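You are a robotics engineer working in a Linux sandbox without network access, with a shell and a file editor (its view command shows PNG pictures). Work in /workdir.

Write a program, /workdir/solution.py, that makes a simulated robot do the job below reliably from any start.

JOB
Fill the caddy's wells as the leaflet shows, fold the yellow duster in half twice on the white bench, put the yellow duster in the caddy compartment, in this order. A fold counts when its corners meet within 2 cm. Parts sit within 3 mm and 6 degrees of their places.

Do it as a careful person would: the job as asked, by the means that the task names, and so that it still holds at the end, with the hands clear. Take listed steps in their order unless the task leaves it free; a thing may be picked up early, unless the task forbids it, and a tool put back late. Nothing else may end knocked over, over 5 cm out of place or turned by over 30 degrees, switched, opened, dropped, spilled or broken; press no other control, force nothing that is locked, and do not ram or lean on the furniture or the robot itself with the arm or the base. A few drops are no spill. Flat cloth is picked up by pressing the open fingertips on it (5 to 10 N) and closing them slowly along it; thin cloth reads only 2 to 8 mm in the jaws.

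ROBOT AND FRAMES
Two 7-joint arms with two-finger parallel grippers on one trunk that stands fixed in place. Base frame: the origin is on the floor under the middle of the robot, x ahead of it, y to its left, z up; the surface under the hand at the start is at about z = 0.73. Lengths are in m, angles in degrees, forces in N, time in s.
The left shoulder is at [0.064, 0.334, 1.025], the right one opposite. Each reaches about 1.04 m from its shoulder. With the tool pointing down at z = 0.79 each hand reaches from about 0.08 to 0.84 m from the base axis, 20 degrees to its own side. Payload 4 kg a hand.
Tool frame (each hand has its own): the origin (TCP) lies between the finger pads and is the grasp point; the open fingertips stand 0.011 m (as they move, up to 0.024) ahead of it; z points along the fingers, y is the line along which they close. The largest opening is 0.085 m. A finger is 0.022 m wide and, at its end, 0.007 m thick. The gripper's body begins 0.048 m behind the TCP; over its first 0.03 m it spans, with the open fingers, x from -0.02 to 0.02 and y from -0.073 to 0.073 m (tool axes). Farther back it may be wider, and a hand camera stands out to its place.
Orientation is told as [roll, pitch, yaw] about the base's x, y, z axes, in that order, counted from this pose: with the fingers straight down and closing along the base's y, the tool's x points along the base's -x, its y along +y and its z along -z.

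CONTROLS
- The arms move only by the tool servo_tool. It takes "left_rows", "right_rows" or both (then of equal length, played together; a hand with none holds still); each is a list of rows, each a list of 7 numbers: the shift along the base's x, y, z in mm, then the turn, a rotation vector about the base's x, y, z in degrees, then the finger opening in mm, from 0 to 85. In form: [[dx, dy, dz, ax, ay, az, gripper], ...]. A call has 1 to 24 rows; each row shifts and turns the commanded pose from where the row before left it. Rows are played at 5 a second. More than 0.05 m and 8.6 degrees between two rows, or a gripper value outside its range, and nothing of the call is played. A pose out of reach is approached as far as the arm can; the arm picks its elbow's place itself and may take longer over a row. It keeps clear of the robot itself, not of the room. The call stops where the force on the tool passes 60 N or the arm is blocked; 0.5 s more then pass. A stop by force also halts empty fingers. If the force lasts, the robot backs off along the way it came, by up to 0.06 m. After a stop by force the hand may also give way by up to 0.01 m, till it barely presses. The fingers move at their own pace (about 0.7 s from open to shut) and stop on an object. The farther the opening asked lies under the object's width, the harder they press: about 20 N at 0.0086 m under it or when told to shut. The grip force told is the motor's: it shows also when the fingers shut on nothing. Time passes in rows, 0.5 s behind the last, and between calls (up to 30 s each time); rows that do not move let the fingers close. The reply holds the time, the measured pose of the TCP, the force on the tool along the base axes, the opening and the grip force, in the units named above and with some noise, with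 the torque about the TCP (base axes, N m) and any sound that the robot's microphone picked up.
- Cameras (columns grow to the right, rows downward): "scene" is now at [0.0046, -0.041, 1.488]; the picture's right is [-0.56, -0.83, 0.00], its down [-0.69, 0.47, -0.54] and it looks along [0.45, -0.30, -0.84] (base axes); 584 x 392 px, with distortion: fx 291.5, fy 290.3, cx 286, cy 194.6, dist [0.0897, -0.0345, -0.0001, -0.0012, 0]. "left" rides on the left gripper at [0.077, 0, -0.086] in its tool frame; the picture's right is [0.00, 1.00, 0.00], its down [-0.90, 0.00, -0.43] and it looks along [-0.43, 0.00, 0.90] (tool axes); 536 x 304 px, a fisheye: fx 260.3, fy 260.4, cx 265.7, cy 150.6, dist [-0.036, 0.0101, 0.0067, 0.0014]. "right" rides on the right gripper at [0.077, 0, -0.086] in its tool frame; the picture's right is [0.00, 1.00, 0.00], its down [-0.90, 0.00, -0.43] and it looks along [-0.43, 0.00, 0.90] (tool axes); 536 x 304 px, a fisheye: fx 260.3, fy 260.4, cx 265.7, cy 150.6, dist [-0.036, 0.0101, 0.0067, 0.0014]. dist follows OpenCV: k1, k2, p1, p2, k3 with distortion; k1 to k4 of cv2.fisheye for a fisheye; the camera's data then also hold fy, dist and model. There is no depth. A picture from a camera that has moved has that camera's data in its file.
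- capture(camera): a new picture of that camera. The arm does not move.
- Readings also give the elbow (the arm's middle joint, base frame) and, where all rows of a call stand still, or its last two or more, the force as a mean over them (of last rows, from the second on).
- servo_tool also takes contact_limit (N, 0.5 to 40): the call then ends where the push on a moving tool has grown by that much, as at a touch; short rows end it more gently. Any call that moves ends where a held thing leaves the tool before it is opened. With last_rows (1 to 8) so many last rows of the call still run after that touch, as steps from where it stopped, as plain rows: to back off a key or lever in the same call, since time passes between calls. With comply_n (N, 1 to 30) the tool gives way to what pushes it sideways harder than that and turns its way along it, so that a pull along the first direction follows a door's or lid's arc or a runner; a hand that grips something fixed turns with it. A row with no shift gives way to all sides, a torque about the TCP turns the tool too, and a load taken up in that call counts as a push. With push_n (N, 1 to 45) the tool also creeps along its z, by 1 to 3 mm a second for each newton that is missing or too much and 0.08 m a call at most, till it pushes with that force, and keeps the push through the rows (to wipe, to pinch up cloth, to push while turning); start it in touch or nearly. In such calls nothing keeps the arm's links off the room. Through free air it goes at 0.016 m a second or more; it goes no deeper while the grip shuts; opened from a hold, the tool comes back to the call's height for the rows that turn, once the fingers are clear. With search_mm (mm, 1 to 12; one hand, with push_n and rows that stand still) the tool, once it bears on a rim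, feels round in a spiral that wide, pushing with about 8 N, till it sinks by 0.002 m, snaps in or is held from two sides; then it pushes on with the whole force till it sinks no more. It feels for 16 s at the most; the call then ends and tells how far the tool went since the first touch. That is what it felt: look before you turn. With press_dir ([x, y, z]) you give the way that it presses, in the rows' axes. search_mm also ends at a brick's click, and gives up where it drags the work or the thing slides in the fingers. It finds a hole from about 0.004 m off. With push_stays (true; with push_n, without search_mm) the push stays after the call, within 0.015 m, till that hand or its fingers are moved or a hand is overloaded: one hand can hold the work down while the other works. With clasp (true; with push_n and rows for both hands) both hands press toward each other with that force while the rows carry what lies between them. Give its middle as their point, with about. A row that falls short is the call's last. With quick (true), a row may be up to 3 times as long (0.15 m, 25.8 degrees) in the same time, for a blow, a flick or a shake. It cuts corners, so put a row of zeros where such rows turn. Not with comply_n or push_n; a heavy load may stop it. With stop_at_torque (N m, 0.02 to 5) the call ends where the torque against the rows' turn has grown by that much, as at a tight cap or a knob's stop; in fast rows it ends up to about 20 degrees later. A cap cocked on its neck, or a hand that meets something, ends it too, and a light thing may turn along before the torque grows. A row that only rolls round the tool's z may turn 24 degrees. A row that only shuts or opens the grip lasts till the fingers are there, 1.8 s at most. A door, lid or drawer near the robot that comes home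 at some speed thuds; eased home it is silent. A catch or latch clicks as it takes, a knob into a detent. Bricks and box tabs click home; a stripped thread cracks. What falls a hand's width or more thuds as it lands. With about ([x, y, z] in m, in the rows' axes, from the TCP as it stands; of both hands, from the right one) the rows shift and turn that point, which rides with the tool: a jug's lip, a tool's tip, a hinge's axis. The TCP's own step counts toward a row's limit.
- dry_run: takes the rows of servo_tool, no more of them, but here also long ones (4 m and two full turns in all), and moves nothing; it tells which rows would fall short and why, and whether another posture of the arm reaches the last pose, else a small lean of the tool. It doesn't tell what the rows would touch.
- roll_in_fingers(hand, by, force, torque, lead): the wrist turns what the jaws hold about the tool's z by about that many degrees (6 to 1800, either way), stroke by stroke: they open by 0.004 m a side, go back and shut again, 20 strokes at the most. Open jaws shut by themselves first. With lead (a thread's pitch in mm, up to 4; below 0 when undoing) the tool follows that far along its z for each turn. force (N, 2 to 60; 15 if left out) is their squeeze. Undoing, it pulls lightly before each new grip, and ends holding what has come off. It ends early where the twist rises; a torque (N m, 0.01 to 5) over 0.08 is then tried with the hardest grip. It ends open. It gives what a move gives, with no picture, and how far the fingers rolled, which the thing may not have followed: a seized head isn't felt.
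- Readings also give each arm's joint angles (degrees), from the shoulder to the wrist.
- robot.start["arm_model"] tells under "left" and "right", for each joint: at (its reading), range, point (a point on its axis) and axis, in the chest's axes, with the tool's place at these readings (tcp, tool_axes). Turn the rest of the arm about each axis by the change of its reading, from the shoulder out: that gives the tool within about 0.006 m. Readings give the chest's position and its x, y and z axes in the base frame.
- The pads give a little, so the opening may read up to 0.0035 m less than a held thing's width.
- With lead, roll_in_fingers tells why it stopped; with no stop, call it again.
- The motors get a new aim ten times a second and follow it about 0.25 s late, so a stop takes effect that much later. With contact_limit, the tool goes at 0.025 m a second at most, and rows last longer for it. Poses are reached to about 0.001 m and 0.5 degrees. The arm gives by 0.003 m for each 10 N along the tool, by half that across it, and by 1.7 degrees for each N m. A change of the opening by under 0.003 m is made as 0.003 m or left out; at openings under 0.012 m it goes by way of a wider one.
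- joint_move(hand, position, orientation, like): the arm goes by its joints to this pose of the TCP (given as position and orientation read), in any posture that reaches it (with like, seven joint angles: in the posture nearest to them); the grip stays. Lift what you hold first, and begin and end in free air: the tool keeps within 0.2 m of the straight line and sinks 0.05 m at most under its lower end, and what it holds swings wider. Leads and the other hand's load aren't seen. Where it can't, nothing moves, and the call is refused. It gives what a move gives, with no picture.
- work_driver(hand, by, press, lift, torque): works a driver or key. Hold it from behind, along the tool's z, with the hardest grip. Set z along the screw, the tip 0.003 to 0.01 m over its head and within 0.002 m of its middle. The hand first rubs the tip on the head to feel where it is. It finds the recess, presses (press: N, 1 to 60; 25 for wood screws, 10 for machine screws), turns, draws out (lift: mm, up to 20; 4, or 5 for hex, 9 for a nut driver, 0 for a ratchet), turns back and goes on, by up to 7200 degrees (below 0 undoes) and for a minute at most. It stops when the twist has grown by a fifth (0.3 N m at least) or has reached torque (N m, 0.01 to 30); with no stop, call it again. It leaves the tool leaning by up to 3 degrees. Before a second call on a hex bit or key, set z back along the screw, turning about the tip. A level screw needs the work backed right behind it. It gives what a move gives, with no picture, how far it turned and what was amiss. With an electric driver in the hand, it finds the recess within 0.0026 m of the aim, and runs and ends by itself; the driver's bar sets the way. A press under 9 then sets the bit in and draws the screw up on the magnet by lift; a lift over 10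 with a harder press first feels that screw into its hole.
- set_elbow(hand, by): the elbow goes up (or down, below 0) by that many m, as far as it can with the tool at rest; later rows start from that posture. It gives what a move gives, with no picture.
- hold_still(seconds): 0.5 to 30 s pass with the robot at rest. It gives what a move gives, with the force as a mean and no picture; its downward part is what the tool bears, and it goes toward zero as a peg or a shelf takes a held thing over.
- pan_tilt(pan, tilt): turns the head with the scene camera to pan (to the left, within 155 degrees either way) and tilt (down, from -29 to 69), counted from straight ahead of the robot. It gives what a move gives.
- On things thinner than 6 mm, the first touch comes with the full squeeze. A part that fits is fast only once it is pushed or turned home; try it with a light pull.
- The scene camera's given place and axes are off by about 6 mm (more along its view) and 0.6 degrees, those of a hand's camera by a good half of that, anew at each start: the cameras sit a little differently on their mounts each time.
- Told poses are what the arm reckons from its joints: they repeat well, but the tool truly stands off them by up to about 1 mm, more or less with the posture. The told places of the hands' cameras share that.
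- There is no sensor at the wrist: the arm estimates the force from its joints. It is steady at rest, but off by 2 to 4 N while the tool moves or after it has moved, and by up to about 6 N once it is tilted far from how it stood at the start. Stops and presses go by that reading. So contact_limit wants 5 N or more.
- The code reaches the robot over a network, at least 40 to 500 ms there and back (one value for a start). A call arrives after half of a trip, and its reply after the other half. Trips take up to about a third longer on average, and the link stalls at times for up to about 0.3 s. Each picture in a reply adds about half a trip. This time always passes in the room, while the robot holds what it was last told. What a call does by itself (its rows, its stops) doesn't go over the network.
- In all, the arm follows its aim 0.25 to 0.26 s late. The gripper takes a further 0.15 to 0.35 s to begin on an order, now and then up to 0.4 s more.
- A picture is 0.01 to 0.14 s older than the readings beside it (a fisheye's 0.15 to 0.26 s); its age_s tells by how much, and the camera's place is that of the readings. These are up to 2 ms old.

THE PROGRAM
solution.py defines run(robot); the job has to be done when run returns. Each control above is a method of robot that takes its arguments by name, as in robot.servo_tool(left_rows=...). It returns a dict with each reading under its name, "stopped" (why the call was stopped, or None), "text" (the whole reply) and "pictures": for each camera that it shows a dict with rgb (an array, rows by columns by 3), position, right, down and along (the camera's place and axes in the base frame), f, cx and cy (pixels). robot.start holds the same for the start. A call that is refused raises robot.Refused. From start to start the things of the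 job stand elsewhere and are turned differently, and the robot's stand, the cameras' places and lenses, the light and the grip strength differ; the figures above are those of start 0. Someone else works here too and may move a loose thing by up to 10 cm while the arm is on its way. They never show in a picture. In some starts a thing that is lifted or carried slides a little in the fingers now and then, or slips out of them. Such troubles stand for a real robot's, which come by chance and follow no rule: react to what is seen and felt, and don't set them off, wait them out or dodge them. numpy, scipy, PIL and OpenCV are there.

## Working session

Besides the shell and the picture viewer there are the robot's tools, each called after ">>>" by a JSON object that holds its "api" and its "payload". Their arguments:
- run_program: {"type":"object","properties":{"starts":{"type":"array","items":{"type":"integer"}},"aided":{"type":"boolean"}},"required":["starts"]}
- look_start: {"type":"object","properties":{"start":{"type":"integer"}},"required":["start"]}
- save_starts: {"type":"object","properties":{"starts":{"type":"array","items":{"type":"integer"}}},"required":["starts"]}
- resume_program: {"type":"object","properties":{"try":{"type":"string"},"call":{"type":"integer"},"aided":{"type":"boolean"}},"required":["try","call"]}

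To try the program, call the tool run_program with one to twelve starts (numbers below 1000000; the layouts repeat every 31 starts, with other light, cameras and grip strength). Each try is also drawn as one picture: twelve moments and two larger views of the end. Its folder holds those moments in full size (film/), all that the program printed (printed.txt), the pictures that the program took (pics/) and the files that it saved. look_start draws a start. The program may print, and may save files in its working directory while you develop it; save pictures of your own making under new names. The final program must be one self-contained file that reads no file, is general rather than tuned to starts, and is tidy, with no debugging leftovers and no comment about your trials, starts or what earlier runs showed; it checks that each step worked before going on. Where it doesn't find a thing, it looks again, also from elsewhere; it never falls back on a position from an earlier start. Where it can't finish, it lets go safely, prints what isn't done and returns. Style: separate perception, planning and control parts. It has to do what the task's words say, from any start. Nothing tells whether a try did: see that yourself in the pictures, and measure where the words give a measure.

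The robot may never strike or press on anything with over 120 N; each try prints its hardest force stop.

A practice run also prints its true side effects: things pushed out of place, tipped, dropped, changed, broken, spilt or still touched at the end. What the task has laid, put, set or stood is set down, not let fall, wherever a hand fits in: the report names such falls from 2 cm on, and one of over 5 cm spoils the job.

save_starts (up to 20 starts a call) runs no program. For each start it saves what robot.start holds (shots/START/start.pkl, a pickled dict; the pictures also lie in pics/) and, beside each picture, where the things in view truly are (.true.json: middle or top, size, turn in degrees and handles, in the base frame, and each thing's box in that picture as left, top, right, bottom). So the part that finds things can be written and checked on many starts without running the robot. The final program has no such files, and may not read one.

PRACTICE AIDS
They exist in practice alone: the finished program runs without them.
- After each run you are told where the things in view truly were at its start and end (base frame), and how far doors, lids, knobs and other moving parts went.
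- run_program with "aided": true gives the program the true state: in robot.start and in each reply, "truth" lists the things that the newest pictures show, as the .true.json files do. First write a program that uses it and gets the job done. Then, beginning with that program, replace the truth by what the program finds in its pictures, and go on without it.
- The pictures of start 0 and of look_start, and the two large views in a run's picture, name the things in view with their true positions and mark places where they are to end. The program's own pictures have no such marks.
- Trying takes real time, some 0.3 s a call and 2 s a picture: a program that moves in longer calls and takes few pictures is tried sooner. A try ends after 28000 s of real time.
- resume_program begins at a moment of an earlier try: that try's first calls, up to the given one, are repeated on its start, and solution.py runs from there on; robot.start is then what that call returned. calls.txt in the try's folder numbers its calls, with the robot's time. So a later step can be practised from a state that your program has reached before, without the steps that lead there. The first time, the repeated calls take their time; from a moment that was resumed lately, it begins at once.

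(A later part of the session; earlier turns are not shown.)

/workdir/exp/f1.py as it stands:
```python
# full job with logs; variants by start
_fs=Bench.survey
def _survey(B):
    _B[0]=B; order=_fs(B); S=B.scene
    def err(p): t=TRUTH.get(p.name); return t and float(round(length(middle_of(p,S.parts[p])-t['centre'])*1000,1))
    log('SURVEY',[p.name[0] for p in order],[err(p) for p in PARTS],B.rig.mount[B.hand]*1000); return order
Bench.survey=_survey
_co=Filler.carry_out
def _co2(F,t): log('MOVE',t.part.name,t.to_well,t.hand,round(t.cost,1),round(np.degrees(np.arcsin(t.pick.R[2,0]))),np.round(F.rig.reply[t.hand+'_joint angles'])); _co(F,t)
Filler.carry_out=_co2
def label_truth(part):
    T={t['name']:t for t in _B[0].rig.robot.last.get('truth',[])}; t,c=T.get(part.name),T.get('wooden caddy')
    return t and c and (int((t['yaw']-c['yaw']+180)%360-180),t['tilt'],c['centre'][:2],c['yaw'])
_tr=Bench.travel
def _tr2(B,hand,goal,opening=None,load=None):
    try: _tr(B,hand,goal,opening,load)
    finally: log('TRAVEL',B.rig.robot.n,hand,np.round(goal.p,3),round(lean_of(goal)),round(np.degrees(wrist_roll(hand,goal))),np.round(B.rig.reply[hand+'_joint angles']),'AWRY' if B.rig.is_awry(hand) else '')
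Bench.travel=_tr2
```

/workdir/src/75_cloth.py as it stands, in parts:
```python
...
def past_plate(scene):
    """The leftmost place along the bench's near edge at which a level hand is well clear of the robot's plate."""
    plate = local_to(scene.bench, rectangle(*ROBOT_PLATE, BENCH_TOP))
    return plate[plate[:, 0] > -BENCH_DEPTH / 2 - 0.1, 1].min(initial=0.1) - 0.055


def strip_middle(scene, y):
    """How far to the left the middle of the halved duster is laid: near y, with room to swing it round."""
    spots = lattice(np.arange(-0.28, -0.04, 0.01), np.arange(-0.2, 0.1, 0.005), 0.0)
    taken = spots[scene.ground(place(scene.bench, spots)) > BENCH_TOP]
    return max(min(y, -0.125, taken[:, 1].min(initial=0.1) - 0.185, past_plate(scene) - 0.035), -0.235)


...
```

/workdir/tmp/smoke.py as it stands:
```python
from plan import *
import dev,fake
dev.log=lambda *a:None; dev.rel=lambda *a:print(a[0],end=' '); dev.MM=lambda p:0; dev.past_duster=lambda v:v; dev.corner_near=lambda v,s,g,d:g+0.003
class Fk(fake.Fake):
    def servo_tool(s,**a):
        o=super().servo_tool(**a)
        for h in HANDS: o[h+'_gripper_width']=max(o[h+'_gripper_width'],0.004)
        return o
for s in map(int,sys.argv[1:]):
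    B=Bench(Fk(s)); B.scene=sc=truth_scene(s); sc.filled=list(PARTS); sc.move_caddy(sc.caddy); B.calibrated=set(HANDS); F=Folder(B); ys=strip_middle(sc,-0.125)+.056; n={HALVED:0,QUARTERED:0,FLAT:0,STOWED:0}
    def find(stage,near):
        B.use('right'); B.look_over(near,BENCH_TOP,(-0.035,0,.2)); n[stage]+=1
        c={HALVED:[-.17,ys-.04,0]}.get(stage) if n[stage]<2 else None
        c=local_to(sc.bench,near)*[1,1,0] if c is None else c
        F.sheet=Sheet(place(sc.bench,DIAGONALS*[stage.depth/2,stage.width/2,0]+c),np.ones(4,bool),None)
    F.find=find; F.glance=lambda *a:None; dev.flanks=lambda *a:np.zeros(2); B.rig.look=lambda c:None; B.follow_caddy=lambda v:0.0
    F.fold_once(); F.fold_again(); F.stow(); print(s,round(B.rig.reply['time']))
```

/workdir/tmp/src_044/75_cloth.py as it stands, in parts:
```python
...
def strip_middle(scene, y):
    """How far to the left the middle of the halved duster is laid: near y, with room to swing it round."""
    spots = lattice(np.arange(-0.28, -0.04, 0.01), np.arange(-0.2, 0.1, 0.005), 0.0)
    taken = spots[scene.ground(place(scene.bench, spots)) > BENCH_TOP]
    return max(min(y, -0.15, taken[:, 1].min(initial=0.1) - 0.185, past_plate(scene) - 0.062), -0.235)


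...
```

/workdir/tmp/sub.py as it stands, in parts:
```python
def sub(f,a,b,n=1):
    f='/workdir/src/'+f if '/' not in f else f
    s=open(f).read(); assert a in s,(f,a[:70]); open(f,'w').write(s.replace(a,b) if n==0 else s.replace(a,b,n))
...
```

>>> {"api": "resume_program", "payload": {"try": "050_start629", "call": 379, "aided": true}}

```text
start 629: the program ran to its end; ended at 830 s after 140 calls; force stops 0; side effects: none; picture: runs/051_start629/film.png
truly, at the start (base frame, m): wooden caddy middle [0.359, -0.147, 0.752], turned -90.0 degrees; green wax pot middle [0.631, -0.03, 0.752], turned 121.0 degrees; orange polish bottle middle [0.544, -0.193, 0.777], turned -107.0 degrees; blue polish bottle middle [0.548, -0.304, 0.768], turned 176.0 degrees; white swab tube middle [0.49, -0.303, 0.764], turned 134.0 degrees; red buffing brush middle [0.547, 0.034, 0.766], turned 18.0 degrees; yellow duster middle [0.434, -0.493, 0.73], its own corners [[0.301, -0.368, 0.731], [0.306, -0.617, 0.731], [0.558, -0.614, 0.731], [0.553, -0.365, 0.731]], 100% lying open; white bench top [0.497, -0.327, 0.73], turned -90.0 degrees; caddy compartment top [0.333, -0.147, 0.745], turned -90.0 degrees; door middle [0.822, 0.5, 0.999], turned to 0.0 degrees (shut 0.0, open 100.0); primer can middle [0.717, -0.627, 0.809], turned -105.0 degrees; door lever middle [0.822, 0.211, 1.021], turned to -0.0 degrees (shut 0.0, open 40.0); polishing kit leaflet middle [0.686, -0.297, 0.863], turned -90.0 degrees
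truly, at the end (base frame, m): wooden caddy middle [0.359, -0.147, 0.752], turned -90.0 degrees; green wax pot middle [0.45, -0.057, 0.769], turned -90.0 degrees; orange polish bottle middle [0.45, -0.109, 0.785], turned -89.0 degrees; blue polish bottle middle [0.45, -0.156, 0.785], turned -87.0 degrees; white swab tube middle [0.45, -0.2, 0.781], turned -89.0 degrees; red buffing brush middle [0.451, -0.243, 0.783], turned -2.0 degrees; yellow duster middle [0.321, -0.16, 0.752], its own corners [[0.266, -0.227, 0.746], [0.271, -0.224, 0.746], [0.282, -0.223, 0.746], [0.271, -0.217, 0.748]], 25% lying open; white bench top [0.497, -0.327, 0.73], turned -90.0 degrees; caddy compartment top [0.333, -0.147, 0.745], turned -90.0 degrees; polishing project board middle [0.402, -0.147, 0.734], turned -90.0 degrees; polishing kit leaflet middle [0.686, -0.297, 0.863], turned -90.0 degrees
truly, parts that move: door turns from 0 (shut) to 100 (open) degrees: 0 at the start, 0 to 0 on the way, 0 at the end; door lever turns from 0 (shut) to 40 (open) degrees: -0 at the start, -0 to -0 on the way, -0 at the end; light switch rocker turns from -7 (shut) to 7 (open) degrees: 7 at the start, 7 to 7 on the way, 7 at the end
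{'px': -0.0625, 'on': 1}
 614.4 REL swung (-299 -202 1) (-54 -208 1) (-58 -192 1) (-296 -194 1) max 245 top 34 gap 16
 614.4 SIZE [ -7.0184   3.9544 -61.9583   3.2097]
 638.5 REL dragged (-253 -244 1) (-6 -208 1) (-9 -193 1) (-253 -236 1) max 250 top 20 
 638.5 SIZE [ -1.   3. -18.   4.]
 666.4 REL dragged (-309 -256 1) (-60 -236 1) (-61 -222 1) (-309 -248 0) max 250 top 15 
 691.9 REL dragged (-319 -259 -2) (-71 -241 1) (-71 -226 1) (-319 -251 -3) max 250 top 15 
 705.5 REL low (-319 -259 -2) (-71 -241 1) (-71 -226 1) (-319 -251 -3) max 250 top 15 
 713.2 REL clamped (-319 -259 4) (-71 -241 1) (-71 -226 1) (-319 -250 4) max 250 top 15 
 721.2 REL arch (-170 -244 110) (-71 -241 1) (-71 -226 1) (-196 -242 114) max 169 top 114 
 727.2 REL laid2 (-66 -241 16) (-67 -239 1) (-70 -226 1) (-71 -233 18) max 22 top 24 
 737.8 REL fold2 (-64 -241 1) (-68 -239 1) (-70 -226 1) (-68 -234 3) max 16 top 16 
 737.8 SIZE [ 2.  6. -2.  6.]
 770.4 REL twisted (-325 -157 -1) (-321 -160 -2) (-319 -173 -4) (-320 -165 1) max 17 top 15 
 786.5 REL low (-325 -157 -1) (-321 -160 -2) (-319 -173 -4) (-320 -165 1) max 17 top 15 
 793.9 REL clamped (-322 -157 11) (-319 -160 9) (-317 -172 7) (-319 -165 11) max 16 top 15 
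 799.4 REL hang3 (-224 -153 161) (-226 -156 157) (-226 -169 157) (-223 -161 156) max 17 top 161 
 817.8 REL laid (-235 117 42) (-229 118 38) (-216 118 37) (-226 120 39) max 20 top 42 
 829.9 REL end (-231 100 16) (-226 103 16) (-215 104 16) (-226 110 18) max 16 top 36 
 829.9 SIZE [-13.  -7.   5.   2.]
```

>>> {"api": "resume_program", "payload": {"try": "050_start629", "call": 379, "aided": true}}

```text
start 629: the program ran to its end; ended at 781 s after 109 calls; force stops 0; side effects: none; picture: runs/052_start629/film.png
truly, at the start (base frame, m): wooden caddy middle [0.359, -0.147, 0.752], turned -90.0 degrees; green wax pot middle [0.631, -0.03, 0.752], turned 121.0 degrees; orange polish bottle middle [0.544, -0.193, 0.777], turned -107.0 degrees; blue polish bottle middle [0.548, -0.304, 0.768], turned 176.0 degrees; white swab tube middle [0.49, -0.303, 0.764], turned 134.0 degrees; red buffing brush middle [0.547, 0.034, 0.766], turned 18.0 degrees; yellow duster middle [0.434, -0.493, 0.73], its own corners [[0.301, -0.368, 0.731], [0.306, -0.617, 0.731], [0.558, -0.614, 0.731], [0.553, -0.365, 0.731]], 100% lying open; white bench top [0.497, -0.327, 0.73], turned -90.0 degrees; caddy compartment top [0.333, -0.147, 0.745], turned -90.0 degrees; door middle [0.822, 0.5, 0.999], turned to 0.0 degrees (shut 0.0, open 100.0); primer can middle [0.717, -0.627, 0.809], turned -105.0 degrees; door lever middle [0.822, 0.211, 1.021], turned to -0.0 degrees (shut 0.0, open 40.0); polishing kit leaflet middle [0.686, -0.297, 0.863], turned -90.0 degrees
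truly, at the end (base frame, m): wooden caddy middle [0.359, -0.147, 0.752], turned -90.0 degrees; green wax pot middle [0.45, -0.057, 0.769], turned -90.0 degrees; orange polish bottle middle [0.45, -0.109, 0.785], turned -89.0 degrees; blue polish bottle middle [0.45, -0.156, 0.785], turned -87.0 degrees; white swab tube middle [0.45, -0.2, 0.781], turned -89.0 degrees; red buffing brush middle [0.451, -0.243, 0.783], turned -2.0 degrees; yellow duster middle [0.324, -0.157, 0.752], its own corners [[0.268, -0.224, 0.746], [0.275, -0.221, 0.746], [0.281, -0.22, 0.746], [0.274, -0.215, 0.748]], 26% lying open; white bench top [0.497, -0.327, 0.73], turned -90.0 degrees; caddy compartment top [0.333, -0.147, 0.745], turned -90.0 degrees; polishing project board middle [0.402, -0.147, 0.734], turned -90.0 degrees; polishing kit leaflet middle [0.686, -0.297, 0.863], turned -90.0 degrees
truly, parts that move: door turns from 0 (shut) to 100 (open) degrees: 0 at the start, 0 to 0 on the way, 0 at the end; door lever turns from 0 (shut) to 40 (open) degrees: -0 at the start, -0 to -0 on the way, -0 at the end
{'px': -0.035, 'on': 1}
 617.5 REL swung (-292 -242 1) (-42 -238 1) (-43 -228 1) (-291 -233 1) max 250 top 15 gap 10
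 617.5 SIZE [-2.1549  7.0823 -0.9073  3.129 ]
 617.5 SIZE [-2.  7. -1.  3.]
 643.3 REL dragged (-323 -261 -3) (-73 -264 1) (-73 -253 1) (-322 -252 -3) max 250 top 13 
 655.3 REL low (-323 -261 -3) (-73 -264 1) (-73 -253 1) (-322 -252 -3) max 250 top 13 
 662.9 REL clamped (-323 -260 4) (-73 -264 1) (-73 -253 1) (-322 -252 3) max 250 top 13 
 670.8 REL arch (-176 -259 111) (-74 -264 1) (-74 -253 1) (-193 -253 114) max 164 top 114 
 676.7 REL laid2 (-69 -264 16) (-68 -263 1) (-71 -254 1) (-73 -257 20) max 21 top 23 
 687.6 REL fold2 (-67 -265 2) (-68 -263 1) (-71 -253 1) (-70 -258 3) max 13 top 14 
 687.6 SIZE [ 1.  6. -1.  1.]
 720.1 REL twisted (-322 -159 -1) (-321 -162 -2) (-318 -171 -3) (-318 -166 1) max 13 top 15 
 736.5 REL low (-322 -159 -1) (-321 -162 -2) (-318 -171 -3) (-318 -166 1) max 13 top 15 
 744.5 REL clamped (-320 -159 10) (-319 -161 9) (-316 -171 7) (-317 -166 10) max 13 top 15 
 750.0 REL hang3 (-224 -157 158) (-224 -159 155) (-225 -168 156) (-223 -164 156) max 11 top 158 
 768.4 REL laid (-232 118 40) (-226 119 36) (-217 119 36) (-224 120 38) max 16 top 40 
 780.1 REL end (-229 103 16) (-222 106 16) (-216 107 16) (-223 112 18) max 14 top 36 
 780.1 SIZE [-16.  -2.   3.   3.]
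```

```bash
cd /workdir; wc -l tmp/mc?.txt; grep -hE "NONE|SKIP|LOOP|Error" tmp/mc?.txt
```

```text
   93 tmp/mc0.txt
  124 tmp/mc1.txt
  217 total
10 4  o(259 297) r(9 257) gWl 0 | rCl 44 | NONE0 o
11 4  o(205 269) r(9 229) gWl 0 | rCl 44 | NONE0 o
11 7  r(123 268) o(11 92) gWl 1 | oWl 0 | bWl 0 | wWl 0 | NONE0 r
```

```bash
cd /workdir && cat > tmp/e.py <<'E'
from sub import *
sub('src/75_cloth.py',"past_plate(scene) - 0.035)","past_plate(scene) - 0.062)")
E
PYTHONPATH=tmp python3 tmp/e.py; ./build.sh exp/dbg.py exp/cl.py exp/f1.py; timeout 500 python3 tmp/smoke.py 0 5 6 9 10 14 24 26 28 | tail -9; python3 -c "print([(s,s%31) for s in range(651,700)])"
```

```text
2892 solution.py
dragged flat pinched fold1 swung dragged low clamped arch laid2 fold2 twisted low clamped hang3 laid end 0 197
dragged flat pinched fold1 swung dragged low clamped arch laid2 fold2 twisted low clamped hang3 laid end 5 196
flat pinched fold1 swung dragged low clamped arch laid2 fold2 twisted low clamped hang3 laid end 6 176
dragged flat pinched fold1 swung dragged low clamped arch laid2 fold2 twisted low clamped hang3 laid end 9 193
dragged flat pinched fold1 swung dragged low clamped arch laid2 fold2 twisted low clamped hang3 laid end 10 188
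dragged flat pinched fold1 swung dragged low clamped arch laid2 fold2 twisted low clamped hang3 laid end 14 196
flat pinched fold1 swung dragged low clamped arch laid2 fold2 twisted low clamped hang3 laid end 24 176
dragged flat pinched fold1 swung dragged low clamped arch laid2 fold2 twisted low clamped hang3 laid end 26 188
dragged flat pinched fold1 swung dragged low clamped arch laid2 fold2 twisted low clamped hang3 laid end 28 190
[(651, 0), (652, 1), (653, 2), (654, 3), (655, 4), (656, 5), (657, 6), (658, 7), (659, 8), (660, 9), (661, 10), (662, 11), (663, 12), (664, 13), (665, 14), (666, 15), (667, 16), (668, 17), (669, 18), (670, 19), (671, 20), (672, 21), (673, 22), (674, 23), (675, 24), (676, 25), (677, 26), (678, 27), (679, 28), (680, 29), (681, 30), (682, 0), (683, 1), (684, 2), (685, 3), (686, 4), (687, 5), (688, 6), (689, 7), (690, 8), (691, 9), (692, 10), (693, 11), (694, 12), (695, 13), (696, 14), (697, 15), (698, 16), (699, 17)]
```

>>> {"api": "run_program", "payload": {"starts": [612,626,656,660,662,663,664,666,667,669,670,671], "aided": true}}

```text
start 612: the program ran to its end; ended at 773 s after 448 calls; force stops 0; side effects: none; picture: runs/053_start612/film.png
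truly, at the start (base frame, m): wooden caddy middle [0.429, 0.079, 0.752], turned -45.0 degrees; green wax pot middle [0.49, 0.247, 0.761], turned -91.0 degrees; orange polish bottle middle [0.614, 0.113, 0.777], turned -127.0 degrees; blue polish bottle middle [0.66, 0.062, 0.769], turned 164.0 degrees; white swab tube middle [0.559, 0.352, 0.764], turned -96.0 degrees; red buffing brush middle [0.384, 0.262, 0.766], turned -133.0 degrees; yellow duster middle [0.687, -0.095, 0.73], its own corners [[0.504, -0.093, 0.731], [0.678, -0.273, 0.731], [0.861, -0.099, 0.731], [0.688, 0.08, 0.731]], 100% lying open; white bench top [0.653, 0.049, 0.73], turned -45.0 degrees; caddy compartment top [0.41, 0.061, 0.745], turned -45.0 degrees; polishing project board middle [0.459, 0.11, 0.734], turned -45.0 degrees; polishing kit leaflet middle [0.766, 0.204, 0.863], turned -45.0 degrees; door lever middle [0.503, 0.66, 1.021], turned to -0.0 degrees (shut 0.0, open 40.0)
truly, at the end (base frame, m): wooden caddy middle [0.429, 0.079, 0.752], turned -45.0 degrees; green wax pot middle [0.43, 0.207, 0.769], turned -45.0 degrees; orange polish bottle middle [0.467, 0.17, 0.785], turned -43.0 degrees; blue polish bottle middle [0.501, 0.136, 0.785], turned -45.0 degrees; white swab tube middle [0.531, 0.106, 0.781], turned -45.0 degrees; red buffing brush middle [0.562, 0.075, 0.783], turned -143.0 degrees; yellow duster middle [0.414, 0.051, 0.75], its own corners [[0.418, -0.036, 0.748], [0.419, -0.035, 0.747], [0.415, -0.03, 0.746], [0.417, -0.026, 0.749]], 26% lying open; white bench top [0.653, 0.049, 0.73], turned -45.0 degrees; caddy compartment top [0.41, 0.061, 0.745], turned -45.0 degrees; door lever middle [0.503, 0.66, 1.021], turned to -0.0 degrees (shut 0.0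, open 40.0); polishing project board middle [0.459, 0.109, 0.734], turned -45.0 degrees; light switch rocker middle [0.731, 0.377, 1.193], turned to 7.0 degrees (shut -7.0, open 7.0)
truly, parts that move: door lever turns from 0 (shut) to 40 (open) degrees: -0 at the start, -0 to -0 on the way, -0 at the end; light switch rocker turns from -7 (shut) to 7 (open) degrees: 7 at the start, 7 to 7 on the way, 7 at the end
Done.

start 626: the program ran to its end; ended at 910 s after 581 calls; force stops 0; side effects: none; picture: runs/053_start626/film.png
truly, at the start (base frame, m): wooden caddy middle [0.395, 0.069, 0.752], turned -139.0 degrees; green wax pot middle [0.518, 0.237, 0.761], turned -45.0 degrees; orange polish bottle middle [0.68, 0.077, 0.744], turned 38.0 degrees; blue polish bottle middle [0.637, 0.041, 0.768], turned -30.0 degrees; white swab tube middle [0.513, 0.354, 0.764], turned 151.0 degrees; red buffing brush middle [0.574, 0.421, 0.766], turned 15.0 degrees; yellow duster middle [0.696, -0.146, 0.73], its own corners [[0.514, -0.165, 0.731], [0.707, -0.323, 0.731], [0.869, -0.13, 0.731], [0.676, 0.027, 0.731]], 100% lying open; white bench top [0.653, 0.049, 0.73], turned -45.0 degrees; caddy compartment top [0.378, 0.089, 0.745], turned -139.0 degrees; polishing project board middle [0.459, 0.11, 0.734], turned -45.0 degrees; polishing kit leaflet middle [0.766, 0.204, 0.863], turned -45.0 degrees; door lever middle [0.503, 0.66, 1.021], turned to -0.0 degrees (shut 0.0, open 40.0)
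truly, at the end (base frame, m): wooden caddy middle [0.395, 0.069, 0.752], turned -139.0 degrees; green wax pot middle [0.523, 0.058, 0.769], turned -138.0 degrees; orange polish bottle middle [0.483, 0.025, 0.785], turned -138.0 degrees; blue polish bottle middle [0.448, -0.006, 0.785], turned -139.0 degrees; white swab tube middle [0.414, -0.036, 0.781], turned -139.0 degrees; red buffing brush middle [0.382, -0.064, 0.783], turned 96.0 degrees; yellow duster middle [0.366, 0.086, 0.751], its own corners [[0.28, 0.089, 0.747], [0.282, 0.086, 0.747], [0.287, 0.088, 0.746], [0.29, 0.086, 0.748]], 27% lying open; white bench top [0.653, 0.049, 0.73], turned -45.0 degrees; caddy compartment top [0.378, 0.089, 0.745], turned -139.0 degrees; door lever middle [0.503, 0.66, 1.021], turned to -0.0 degrees (shut 0.0, open 40.0); polishing project board middle [0.459, 0.11, 0.734], turned -45.0 degrees; light switch rocker middle [0.731, 0.377, 1.193], turned to 7.0 degrees (shut -7.0, open 7.0)
truly, parts that move: door lever turns from 0 (shut) to 40 (open) degrees: -0 at the start, -0 to -0 on the way, -0 at the end; light switch rocker turns from -7 (shut) to 7 (open) degrees: 7 at the start, 7 to 7 on the way, 7 at the end
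Done.

start 656: the program ran to its end; ended at 811 s after 548 calls; force stops 0; side effects: none; picture: runs/053_start656/film.png
truly, at the start (base frame, m): wooden caddy middle [0.524, -0.027, 0.752], turned 52.0 degrees; green wax pot middle [0.4, 0.176, 0.761], turned -137.0 degrees; orange polish bottle middle [0.674, 0.102, 0.777], turned -123.0 degrees; blue polish bottle middle [0.454, 0.232, 0.777], turned -1.0 degrees; white swab tube middle [0.554, 0.341, 0.764], turned 157.0 degrees; red buffing brush middle [0.437, 0.125, 0.775], turned -113.0 degrees; yellow duster middle [0.723, -0.131, 0.73], its own corners [[0.54, -0.129, 0.731], [0.713, -0.308, 0.731], [0.897, -0.135, 0.731], [0.723, 0.045, 0.731]], 100% lying open; white bench top [0.689, 0.014, 0.73], turned -45.0 degrees; caddy compartment top [0.545, -0.043, 0.745], turned 52.0 degrees; polishing project board middle [0.479, 0.078, 0.734], turned -46.0 degrees; light switch rocker middle [0.766, 0.342, 1.193], turned to 7.0 degrees (shut -7.0, open 7.0); polishing kit leaflet middle [0.801, 0.169, 0.863], turned -45.0 degrees; door lever middle [0.538, 0.625, 1.021], turned to -0.0 degrees (shut 0.0, open 40.0)
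truly, at the end (base frame, m): wooden caddy middle [0.525, -0.027, 0.752], turned 52.0 degrees; green wax pot middle [0.396, -0.041, 0.769], turned 52.0 degrees; orange polish bottle middle [0.428, 0.0, 0.785], turned 52.0 degrees; blue polish bottle middle [0.458, 0.038, 0.785], turned 52.0 degrees; white swab tube middle [0.486, 0.073, 0.781], turned 52.0 degrees; red buffing brush middle [0.512, 0.106, 0.783], turned -74.0 degrees; yellow duster middle [0.542, -0.053, 0.751], its own corners [[0.456, -0.071, 0.748], [0.46, -0.07, 0.747], [0.463, -0.067, 0.746], [0.467, -0.069, 0.749]], 26% lying open; white bench top [0.689, 0.014, 0.73], turned -45.0 degrees; caddy compartment top [0.545, -0.043, 0.745], turned 52.0 degrees; door lever middle [0.538, 0.625, 1.021], turned to -0.0 degrees (shut 0.0, open 40.0); polishing project board middle [0.479, 0.078, 0.734], turned -46.0 degrees; light switch rocker middle [0.766, 0.342, 1.193], turned to 7.0 degrees (shut -7.0, open 7.0); door middle [0.334, 0.829, 0.999], turned to 0.0 degrees (shut 0.0, open 100.0)
truly, parts that move: light switch rocker turns from -7 (shut) to 7 (open) degrees: 7 at the start, 7 to 7 on the way, 7 at the end; door lever turns from 0 (shut) to 40 (open) degrees: -0 at the start, -0 to -0 on the way, -0 at the end; door turns from 0 (shut) to 100 (open) degrees: 0 at the start, 0 to 0 on the way, 0 at the end
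Done.

start 660: the program ran to its end; ended at 739 s after 515 calls; force stops 0; side effects: none; picture: runs/053_start660/film.png
truly, at the start (base frame, m): wooden caddy middle [0.359, -0.147, 0.752], turned -90.0 degrees; green wax pot middle [0.631, -0.03, 0.752], turned 121.0 degrees; orange polish bottle middle [0.544, -0.193, 0.777], turned -107.0 degrees; blue polish bottle middle [0.548, -0.304, 0.768], turned 176.0 degrees; white swab tube middle [0.49, -0.303, 0.764], turned 134.0 degrees; red buffing brush middle [0.547, 0.034, 0.766], turned 18.0 degrees; yellow duster middle [0.434, -0.493, 0.73], its own corners [[0.301, -0.368, 0.731], [0.306, -0.617, 0.731], [0.558, -0.614, 0.731], [0.553, -0.365, 0.731]], 100% lying open; white bench top [0.497, -0.327, 0.73], turned -90.0 degrees; caddy compartment top [0.333, -0.147, 0.745], turned -90.0 degrees; polishing project board middle [0.402, -0.147, 0.734], turned -90.0 degrees; primer can middle [0.717, -0.627, 0.809], turned -105.0 degrees; silicone tub middle [0.697, -0.807, 0.78], turned -76.0 degrees; polishing kit leaflet middle [0.686, -0.297, 0.863], turned -90.0 degrees
truly, at the end (base frame, m): wooden caddy middle [0.359, -0.147, 0.752], turned -90.0 degrees; green wax pot middle [0.451, -0.056, 0.769], turned -90.0 degrees; orange polish bottle middle [0.451, -0.109, 0.785], turned -89.0 degrees; blue polish bottle middle [0.451, -0.157, 0.785], turned -90.0 degrees; white swab tube middle [0.451, -0.2, 0.781], turned -92.0 degrees; red buffing brush middle [0.451, -0.243, 0.783], turned -2.0 degrees; yellow duster middle [0.325, -0.159, 0.75], its own corners [[0.268, -0.224, 0.747], [0.272, -0.224, 0.747], [0.274, -0.219, 0.746], [0.276, -0.219, 0.749]], 27% lying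 open; white bench top [0.497, -0.327, 0.73], turned -90.0 degrees; caddy compartment top [0.333, -0.147, 0.745], turned -90.0 degrees
truly, parts that move: light switch rocker turns from -7 (shut) to 7 (open) degrees: 7 at the start, 7 to 7 on the way, 7 at the end; door lever turns from 0 (shut) to 40 (open) degrees: -0 at the start, -0 to -0 on the way, -0 at the end
Done.

start 662: the program ran to its end; ended at 634 s after 452 calls; force stops 0; side effects: none; picture: runs/053_start662/film.png
truly, at the start (base frame, m): wooden caddy middle [0.47, 0.041, 0.752], turned -47.0 degrees; green wax pot middle [0.585, 0.163, 0.761], turned 26.0 degrees; orange polish bottle middle [0.525, 0.231, 0.777], turned -22.0 degrees; blue polish bottle middle [0.543, 0.332, 0.768], turned 9.0 degrees; white swab tube middle [0.689, 0.002, 0.765], turned -78.0 degrees; red buffing brush middle [0.73, 0.052, 0.766], turned 40.0 degrees; yellow duster middle [0.723, -0.131, 0.73], its own corners [[0.54, -0.129, 0.731], [0.713, -0.308, 0.731], [0.897, -0.135, 0.731], [0.723, 0.044, 0.73]], 100% lying open; white bench top [0.689, 0.014, 0.73], turned -45.0 degrees; caddy compartment top [0.451, 0.023, 0.745], turned -47.0 degrees; polishing project board middle [0.501, 0.07, 0.734], turned -47.0 degrees; light switch rocker middle [0.766, 0.342, 1.193], turned to 7.0 degrees (shut -7.0, open 7.0); polishing kit leaflet middle [0.801, 0.169, 0.863], turned -45.0 degrees; door lever middle [0.538, 0.625, 1.021], turned to -0.0 degrees (shut 0.0, open 40.0)
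truly, at the end (base frame, m): wooden caddy middle [0.47, 0.041, 0.752], turned -47.0 degrees; green wax pot middle [0.476, 0.17, 0.769], turned -47.0 degrees; orange polish bottle middle [0.511, 0.131, 0.785], turned -47.0 degrees; blue polish bottle middle [0.544, 0.095, 0.785], turned -48.0 degrees; white swab tube middle [0.575, 0.064, 0.781], turned -46.0 degrees; red buffing brush middle [0.603, 0.032, 0.783], turned 131.0 degrees; yellow duster middle [0.455, 0.009, 0.751], its own corners [[0.454, -0.08, 0.747], [0.456, -0.071, 0.746], [0.455, -0.066, 0.746], [0.454, -0.071, 0.748]], 27% lying open; white bench top [0.689, 0.014, 0.73], turned -45.0 degrees; caddy compartment top [0.451, 0.023, 0.745], turned -47.0 degrees; door lever middle [0.538, 0.625, 1.021], turned to -0.0 degrees (shut 0.0, open 40.0); polishing project board middle [0.501, 0.07, 0.734], turned -47.0 degrees; light switch rocker middle [0.766, 0.342, 1.193], turned to 7.0 degrees (shut -7.0, open 7.0); door middle [0.334, 0.829, 0.999], turned to 0.0 degrees (shut 0.0, open 100.0)
truly, parts that move: light switch rocker turns from -7 (shut) to 7 (open) degrees: 7 at the start, 7 to 7 on the way, 7 at the end; door lever turns from 0 (shut) to 40 (open) degrees: -0 at the start, -0 to -0 on the way, -0 at the end; door turns from 0 (shut) to 100 (open) degrees: 0 at the start, 0 to 0 on the way, 0 at the end
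Done.

start 663: the program ran to its end; ended at 911 s after 505 calls; force stops 0; side effects: none; picture: runs/053_start663/film.png
truly, at the start (base frame, m): wooden caddy middle [0.361, -0.156, 0.752], turned -86.0 degrees; green wax pot middle [0.54, -0.376, 0.752], turned 121.0 degrees; orange polish bottle middle [0.397, -0.323, 0.777], turned -166.0 degrees; blue polish bottle middle [0.558, -0.096, 0.777], turned -123.0 degrees; white swab tube middle [0.526, -0.252, 0.773], turned -177.0 degrees; red buffing brush middle [0.695, -0.056, 0.766], turned -179.0 degrees; yellow duster middle [0.418, -0.571, 0.73], its own corners [[0.281, -0.45, 0.731], [0.294, -0.699, 0.731], [0.546, -0.689, 0.731], [0.533, -0.44, 0.731]], 100% lying open; white bench top [0.497, -0.377, 0.73], turned -90.0 degrees; caddy compartment top [0.335, -0.158, 0.745], turned -86.0 degrees; door middle [0.822, 0.45, 0.999], turned to 0.0 degrees (shut 0.0, open 100.0); primer can middle [0.717, -0.677, 0.809], turned -105.0 degrees; door lever middle [0.822, 0.161, 1.021], turned to -0.0 degrees (shut 0.0, open 40.0); polishing kit leaflet middle [0.686, -0.347, 0.863], turned -90.0 degrees
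truly, at the end (base frame, m): wooden caddy middle [0.361, -0.156, 0.752], turned -86.0 degrees; green wax pot middle [0.445, -0.059, 0.769], turned -85.0 degrees; orange polish bottle middle [0.449, -0.111, 0.785], turned -86.0 degrees; blue polish bottle middle [0.454, -0.159, 0.785], turned -84.0 degrees; white swab tube middle [0.457, -0.203, 0.781], turned -86.0 degrees; red buffing brush middle [0.46, -0.245, 0.783], turned 29.0 degrees; yellow duster middle [0.328, -0.167, 0.751], its own corners [[0.277, -0.237, 0.748], [0.278, -0.232, 0.747], [0.278, -0.228, 0.746], [0.282, -0.23, 0.749]], 26% lying open; white bench top [0.497, -0.377, 0.73], turned -90.0 degrees; caddy compartment top [0.335, -0.158, 0.745], turned -86.0 degrees
truly, parts that move: door turns from 0 (shut) to 100 (open) degrees: 0 at the start, 0 to 0 on the way, 0 at the end; door lever turns from 0 (shut) to 40 (open) degrees: -0 at the start, -0 to -0 on the way, -0 at the end
Done.

start 664: the program ran to its end; ended at 768 s after 513 calls; force stops 0; side effects: none; picture: runs/053_start664/film.png
truly, at the start (base frame, m): wooden caddy middle [0.457, -0.042, 0.752], turned -37.0 degrees; green wax pot middle [0.618, 0.072, 0.761], turned 21.0 degrees; orange polish bottle middle [0.717, 0.004, 0.768], turned -50.0 degrees; blue polish bottle middle [0.511, 0.173, 0.777], turned -45.0 degrees; white swab tube middle [0.524, 0.262, 0.764], turned -98.0 degrees; red buffing brush middle [0.609, 0.258, 0.766], turned -169.0 degrees; yellow duster middle [0.74, -0.233, 0.73], its own corners [[0.558, -0.212, 0.731], [0.712, -0.408, 0.731], [0.912, -0.254, 0.731], [0.758, -0.058, 0.731]], 100% lying open; white bench top [0.689, -0.057, 0.73], turned -45.0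 degrees; caddy compartment top [0.441, -0.063, 0.745], turned -37.0 degrees; light switch rocker middle [0.766, 0.271, 1.193], turned to 7.0 degrees (shut -7.0, open 7.0); polishing project board middle [0.494, 0.004, 0.734], turned -45.0 degrees; polishing kit leaflet middle [0.801, 0.098, 0.863], turned -45.0 degrees; door lever middle [0.538, 0.554, 1.021], turned to -0.0 degrees (shut 0.0, open 40.0)
truly, at the end (base frame, m): wooden caddy middle [0.458, -0.042, 0.752], turned -37.0 degrees; green wax pot middle [0.441, 0.086, 0.769], turned -38.0 degrees; orange polish bottle middle [0.483, 0.053, 0.785], turned -36.0 degrees; blue polish bottle middle [0.521, 0.025, 0.785], turned -37.0 degrees; white swab tube middle [0.556, -0.001, 0.781], turned -38.0 degrees; red buffing brush middle [0.59, -0.027, 0.783], turned 163.0 degrees; yellow duster middle [0.449, -0.076, 0.751], its own corners [[0.469, -0.161, 0.747], [0.468, -0.157, 0.746], [0.469, -0.153, 0.746], [0.467, -0.15, 0.749]], 27% lying open; white bench top [0.689, -0.057, 0.73], turned -45.0 degrees; caddy compartment top [0.443, -0.063, 0.745], turned -37.0 degrees; door lever middle [0.538, 0.554, 1.021], turned to -0.0 degrees (shut 0.0, open 40.0); polishing project board middle [0.495, 0.003, 0.734], turned -45.0 degrees; light switch rocker middle [0.766, 0.271, 1.193], turned to 7.0 degrees (shut -7.0, open 7.0)
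truly, parts that move: light switch rocker turns from -7 (shut) to 7 (open) degrees: 7 at the start, 7 to 7 on the way, 7 at the end; door lever turns from 0 (shut) to 40 (open) degrees: -0 at the start, -0 to -0 on the way, -0 at the end; door turns from 0 (shut) to 100 (open) degrees: 0 at the start, 0 to 0 on the way, 0 at the end
Done.

start 666: the program ran to its end; ended at 886 s after 547 calls; force stops 0; side effects: none; picture: runs/053_start666/film.png
truly, at the start (base frame, m): wooden caddy middle [0.359, -0.147, 0.752], turned -90.0 degrees; green wax pot middle [0.605, -0.019, 0.752], turned -36.0 degrees; orange polish bottle middle [0.524, -0.181, 0.777], turned 101.0 degrees; blue polish bottle middle [0.529, 0.022, 0.768], turned 174.0 degrees; white swab tube middle [0.469, -0.312, 0.764], turned -154.0 degrees; red buffing brush middle [0.454, 0.012, 0.766], turned -55.0 degrees; yellow duster middle [0.419, -0.454, 0.73], its own corners [[0.291, -0.323, 0.731], [0.286, -0.572, 0.731], [0.539, -0.579, 0.731], [0.543, -0.33, 0.731]], 100% lying open; white bench top [0.497, -0.327, 0.73], turned -90.0 degrees; caddy compartment top [0.333, -0.147, 0.745], turned -90.0 degrees; polishing project board middle [0.402, -0.147, 0.734], turned -90.0 degrees; primer can middle [0.717, -0.627, 0.809], turned -105.0 degrees; polishing kit leaflet middle [0.686, -0.297, 0.863], turned -90.0 degrees; silicone tub middle [0.697, -0.807, 0.78], turned -76.0 degrees
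truly, at the end (base frame, m): wooden caddy middle [0.359, -0.147, 0.752], turned -90.0 degrees; green wax pot middle [0.452, -0.057, 0.769], turned -92.0 degrees; orange polish bottle middle [0.451, -0.109, 0.785], turned -90.0 degrees; blue polish bottle middle [0.451, -0.156, 0.785], turned -90.0 degrees; white swab tube middle [0.45, -0.201, 0.781], turned -91.0 degrees; red buffing brush middle [0.451, -0.243, 0.783], turned -54.0 degrees; yellow duster middle [0.326, -0.162, 0.75], its own corners [[0.265, -0.227, 0.747], [0.274, -0.228, 0.747], [0.277, -0.224, 0.746], [0.273, -0.219, 0.748]], 27% lying open; white bench top [0.497, -0.327, 0.73], turned -90.0 degrees; caddy compartment top [0.333, -0.147, 0.745], turned -90.0 degrees
truly, parts that move: light switch rocker turns from -7 (shut) to 7 (open) degrees: 7 at the start, 7 to 7 on the way, 7 at the end; door lever turns from 0 (shut) to 40 (open) degrees: -0 at the start, -0 to -0 on the way, -0 at the end
Done.

start 667: the program ran to its end; ended at 864 s after 514 calls; force stops 0; side effects: none; picture: runs/053_start667/film.png
truly, at the start (base frame, m): wooden caddy middle [0.482, 0.051, 0.752], turned -49.0 degrees; green wax pot middle [0.592, 0.264, 0.761], turned -133.0 degrees; orange polish bottle middle [0.727, 0.129, 0.777], turned 131.0 degrees; blue polish bottle middle [0.514, 0.272, 0.777], turned 147.0 degrees; white swab tube middle [0.588, 0.335, 0.743], turned -45.0 degrees; red buffing brush middle [0.613, 0.168, 0.775], turned 152.0 degrees; yellow duster middle [0.756, -0.168, 0.73], its own corners [[0.573, -0.18, 0.731], [0.76, -0.346, 0.731], [0.929, -0.159, 0.731], [0.743, 0.006, 0.731]], 100% lying open; white bench top [0.724, 0.049, 0.73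], turned -45.0 degrees; caddy compartment top [0.463, 0.034, 0.745], turned -49.0 degrees; polishing project board middle [0.53, 0.11, 0.734], turned -45.0 degrees; polishing kit leaflet middle [0.836, 0.204, 0.863], turned -45.0 degrees; door lever middle [0.573, 0.66, 1.021], turned to -0.0 degrees (shut 0.0, open 40.0)
truly, at the end (base frame, m): wooden caddy middle [0.482, 0.051, 0.752], turned -49.0 degrees; green wax pot middle [0.491, 0.179, 0.769], turned -49.0 degrees; orange polish bottle middle [0.525, 0.14, 0.785], turned -48.0 degrees; blue polish bottle middle [0.558, 0.104, 0.785], turned -49.0 degrees; white swab tube middle [0.586, 0.07, 0.781], turned -49.0 degrees; red buffing brush middle [0.615, 0.039, 0.783], turned 151.0 degrees; yellow duster middle [0.684, -0.142, 0.738], its own corners [[0.762, -0.176, 0.769], [0.739, -0.146, 0.732], [0.734, -0.148, 0.73], [0.757, -0.158, 0.768]], 27% lying open; white bench top [0.724, 0.049, 0.73], turned -45.0 degrees; caddy compartment top [0.462, 0.033, 0.745], turned -49.0 degrees; door middle [0.369, 0.864, 0.999], turned to 0.0 degrees (shut 0.0, open 100.0); door lever middle [0.573, 0.66, 1.021], turned to -0.0 degrees (shut 0.0, open 40.0)
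truly, parts that move: door lever turns from 0 (shut) to 40 (open) degrees: -0 at the start, -0 to -0 on the way, -0 at the end; door turns from 0 (shut) to 100 (open) degrees: 0 at the start, 0 to 0 on the way, 0 at the end
Stopped: the duster was not carried through: the arm fell short
Not done: fold it in half again; put it in the compartment

start 669: the program ran to its end; ended at 651 s after 448 calls; force stops 0; side effects: none; picture: runs/053_start669/film.png
truly, at the start (base frame, m): wooden caddy middle [0.409, 0.07, 0.752], turned -46.0 degrees; green wax pot middle [0.683, 0.08, 0.752], turned 112.0 degrees; orange polish bottle middle [0.57, 0.144, 0.777], turned -16.0 degrees; blue polish bottle middle [0.566, 0.379, 0.768], turned -81.0 degrees; white swab tube middle [0.508, 0.328, 0.764], turned -12.0 degrees; red buffing brush middle [0.463, 0.264, 0.775], turned 22.0 degrees; yellow duster middle [0.687, -0.095, 0.73], its own corners [[0.504, -0.093, 0.731], [0.678, -0.273, 0.731], [0.861, -0.099, 0.731], [0.688, 0.08, 0.73]], 100% lying open; white bench top [0.653, 0.049, 0.73], turned -45.0 degrees; caddy compartment top [0.39, 0.051, 0.745], turned -46.0 degrees; polishing project board middle [0.44, 0.099, 0.734], turned -46.0 degrees; polishing kit leaflet middle [0.766, 0.204, 0.863], turned -45.0 degrees; door lever middle [0.503, 0.66, 1.021], turned to -0.0 degrees (shut 0.0, open 40.0)
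truly, at the end (base frame, m): wooden caddy middle [0.409, 0.07, 0.752], turned -46.0 degrees; green wax pot middle [0.414, 0.198, 0.769], turned -45.0 degrees; orange polish bottle middle [0.449, 0.16, 0.785], turned -46.0 degrees; blue polish bottle middle [0.483, 0.127, 0.785], turned -49.0 degrees; white swab tube middle [0.514, 0.094, 0.781], turned -45.0 degrees; red buffing brush middle [0.542, 0.063, 0.783], turned 13.0 degrees; yellow duster middle [0.395, 0.041, 0.751], its own corners [[0.399, -0.047, 0.747], [0.403, -0.043, 0.747], [0.401, -0.039, 0.746], [0.399, -0.036, 0.748]], 27% lying open; white bench top [0.653, 0.049, 0.73], turned -45.0 degrees; caddy compartment top [0.39, 0.052, 0.745], turned -46.0 degrees; door lever middle [0.503, 0.66, 1.021], turned to -0.0 degrees (shut 0.0, open 40.0); polishing project board middle [0.44, 0.099, 0.734], turned -46.0 degrees
truly, parts that move: door lever turns from 0 (shut) to 40 (open) degrees: -0 at the start, -0 to -0 on the way, -0 at the end; light switch rocker turns from -7 (shut) to 7 (open) degrees: 7 at the start, 7 to 7 on the way, 7 at the end
Done.

start 670: the program ran to its end; ended at 660 s after 471 calls; force stops 0; side effects: none; picture: runs/053_start670/film.png
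truly, at the start (base frame, m): wooden caddy middle [0.511, -0.021, 0.752], turned 147.0 degrees; green wax pot middle [0.523, 0.328, 0.752], turned 32.0 degrees; orange polish bottle middle [0.632, 0.134, 0.777], turned -131.0 degrees; blue polish bottle middle [0.45, 0.202, 0.777], turned 92.0 degrees; white swab tube middle [0.557, 0.286, 0.764], turned 134.0 degrees; red buffing brush middle [0.759, 0.035, 0.766], turned -139.0 degrees; yellow duster middle [0.723, -0.131, 0.73], its own corners [[0.54, -0.129, 0.731], [0.713, -0.308, 0.731], [0.897, -0.135, 0.731], [0.723, 0.045, 0.731]], 100% lying open; white bench top [0.689, 0.014, 0.73], turned -45.0 degrees; caddy compartment top [0.526, 0.001, 0.745], turned 147.0 degrees; polishing project board middle [0.494, 0.074, 0.734], turned -45.0 degrees; light switch rocker middle [0.766, 0.342, 1.193], turned to 7.0 degrees (shut -7.0, open 7.0); polishing kit leaflet middle [0.801, 0.169, 0.863], turned -45.0 degrees; door lever middle [0.538, 0.625, 1.021], turned to -0.0 degrees (shut 0.0, open 40.0)
truly, at the end (base frame, m): wooden caddy middle [0.511, -0.02, 0.752], turned 147.0 degrees; green wax pot middle [0.536, -0.145, 0.769], turned 146.0 degrees; orange polish bottle middle [0.492, -0.117, 0.785], turned 148.0 degrees; blue polish bottle middle [0.452, -0.091, 0.785], turned 148.0 degrees; white swab tube middle [0.416, -0.068, 0.781], turned 145.0 degrees; red buffing brush middle [0.38, -0.044, 0.783], turned -119.0 degrees; yellow duster middle [0.67, -0.228, 0.738], its own corners [[0.624, -0.2, 0.766], [0.624, -0.202, 0.764], [0.625, -0.203, 0.759], [0.63, -0.202, 0.76]], 22% lying open; white bench top [0.689, 0.014, 0.73], turned -45.0 degrees; caddy compartment top [0.525, 0.002,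 0.745], turned 147.0 degrees; door lever middle [0.538, 0.625, 1.021], turned to -0.0 degrees (shut 0.0, open 40.0); polishing project board middle [0.494, 0.074, 0.734], turned -45.0 degrees; light switch rocker middle [0.766, 0.342, 1.193], turned to 7.0 degrees (shut -7.0, open 7.0); door middle [0.334, 0.829, 0.999], turned to 0.0 degrees (shut 0.0, open 100.0)
truly, parts that move: light switch rocker turns from -7 (shut) to 7 (open) degrees: 7 at the start, 7 to 7 on the way, 7 at the end; door lever turns from 0 (shut) to 40 (open) degrees: -0 at the start, -0 to -0 on the way, -0 at the end; door turns from 0 (shut) to 100 (open) degrees: 0 at the start, 0 to 0 on the way, 0 at the end
Stopped: the duster was not carried through: the arm fell short
Not done: put it in the compartment

start 671: the program ran to its end; ended at 887 s after 611 calls; force stops 0; side effects: none; picture: runs/053_start671/film.png
truly, at the start (base frame, m): wooden caddy middle [0.439, -0.015, 0.752], turned -43.0 degrees; green wax pot middle [0.544, 0.252, 0.752], turned 138.0 degrees; orange polish bottle middle [0.613, 0.067, 0.777], turned 123.0 degrees; blue polish bottle middle [0.68, -0.008, 0.744], turned 39.0 degrees; white swab tube middle [0.676, -0.042, 0.764], turned 30.0 degrees; red buffing brush middle [0.564, 0.108, 0.775], turned -43.0 degrees; yellow duster middle [0.723, -0.202, 0.73], its own corners [[0.54, -0.2, 0.731], [0.713, -0.379, 0.731], [0.897, -0.205, 0.731], [0.723, -0.026, 0.731]], 100% lying open; white bench top [0.689, -0.057, 0.73], turned -45.0 degrees; caddy compartment top [0.421, -0.034, 0.745], turned -43.0 degrees; polishing project board middle [0.468, 0.017, 0.734], turned -43.0 degrees; door lever middle [0.538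, 0.554, 1.021], turned to -0.0 degrees (shut 0.0, open 40.0); polishing kit leaflet middle [0.801, 0.098, 0.863], turned -45.0 degrees
truly, at the end (base frame, m): wooden caddy middle [0.437, -0.017, 0.752], turned -42.0 degrees; green wax pot middle [0.433, 0.112, 0.769], turned -42.0 degrees; orange polish bottle middle [0.471, 0.076, 0.785], turned -42.0 degrees; blue polish bottle middle [0.506, 0.044, 0.785], turned -43.0 degrees; white swab tube middle [0.539, 0.014, 0.781], turned -43.0 degrees; red buffing brush middle [0.571, -0.014, 0.783], turned -32.0 degrees; yellow duster middle [0.425, -0.05, 0.75], its own corners [[0.433, -0.138, 0.748], [0.434, -0.132, 0.747], [0.435, -0.128, 0.746], [0.433, -0.128, 0.749]], 27% lying open; white bench top [0.689, -0.057, 0.73], turned -45.0 degrees; caddy compartment top [0.42, -0.036, 0.745], turned -42.0 degrees; door lever middle [0.538, 0.554, 1.021], turned to -0.0 degrees (shut 0.0, open 40.0); polishing project board middle [0.468, 0.016, 0.734], turned -43.0 degrees; light switch rocker middle [0.766, 0.271, 1.193], turned to 7.0 degrees (shut -7.0, open 7.0)
truly, parts that move: door lever turns from 0 (shut) to 40 (open) degrees: -0 at the start, -0 to -0 on the way, -0 at the end; door turns from 0 (shut) to 100 (open) degrees: 0 at the start, 0 to 0 on the way, 0 at the end; light switch rocker turns from -7 (shut) to 7 (open) degrees: 7 at the start, 7 to 7 on the way, 7 at the end
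Done.
```

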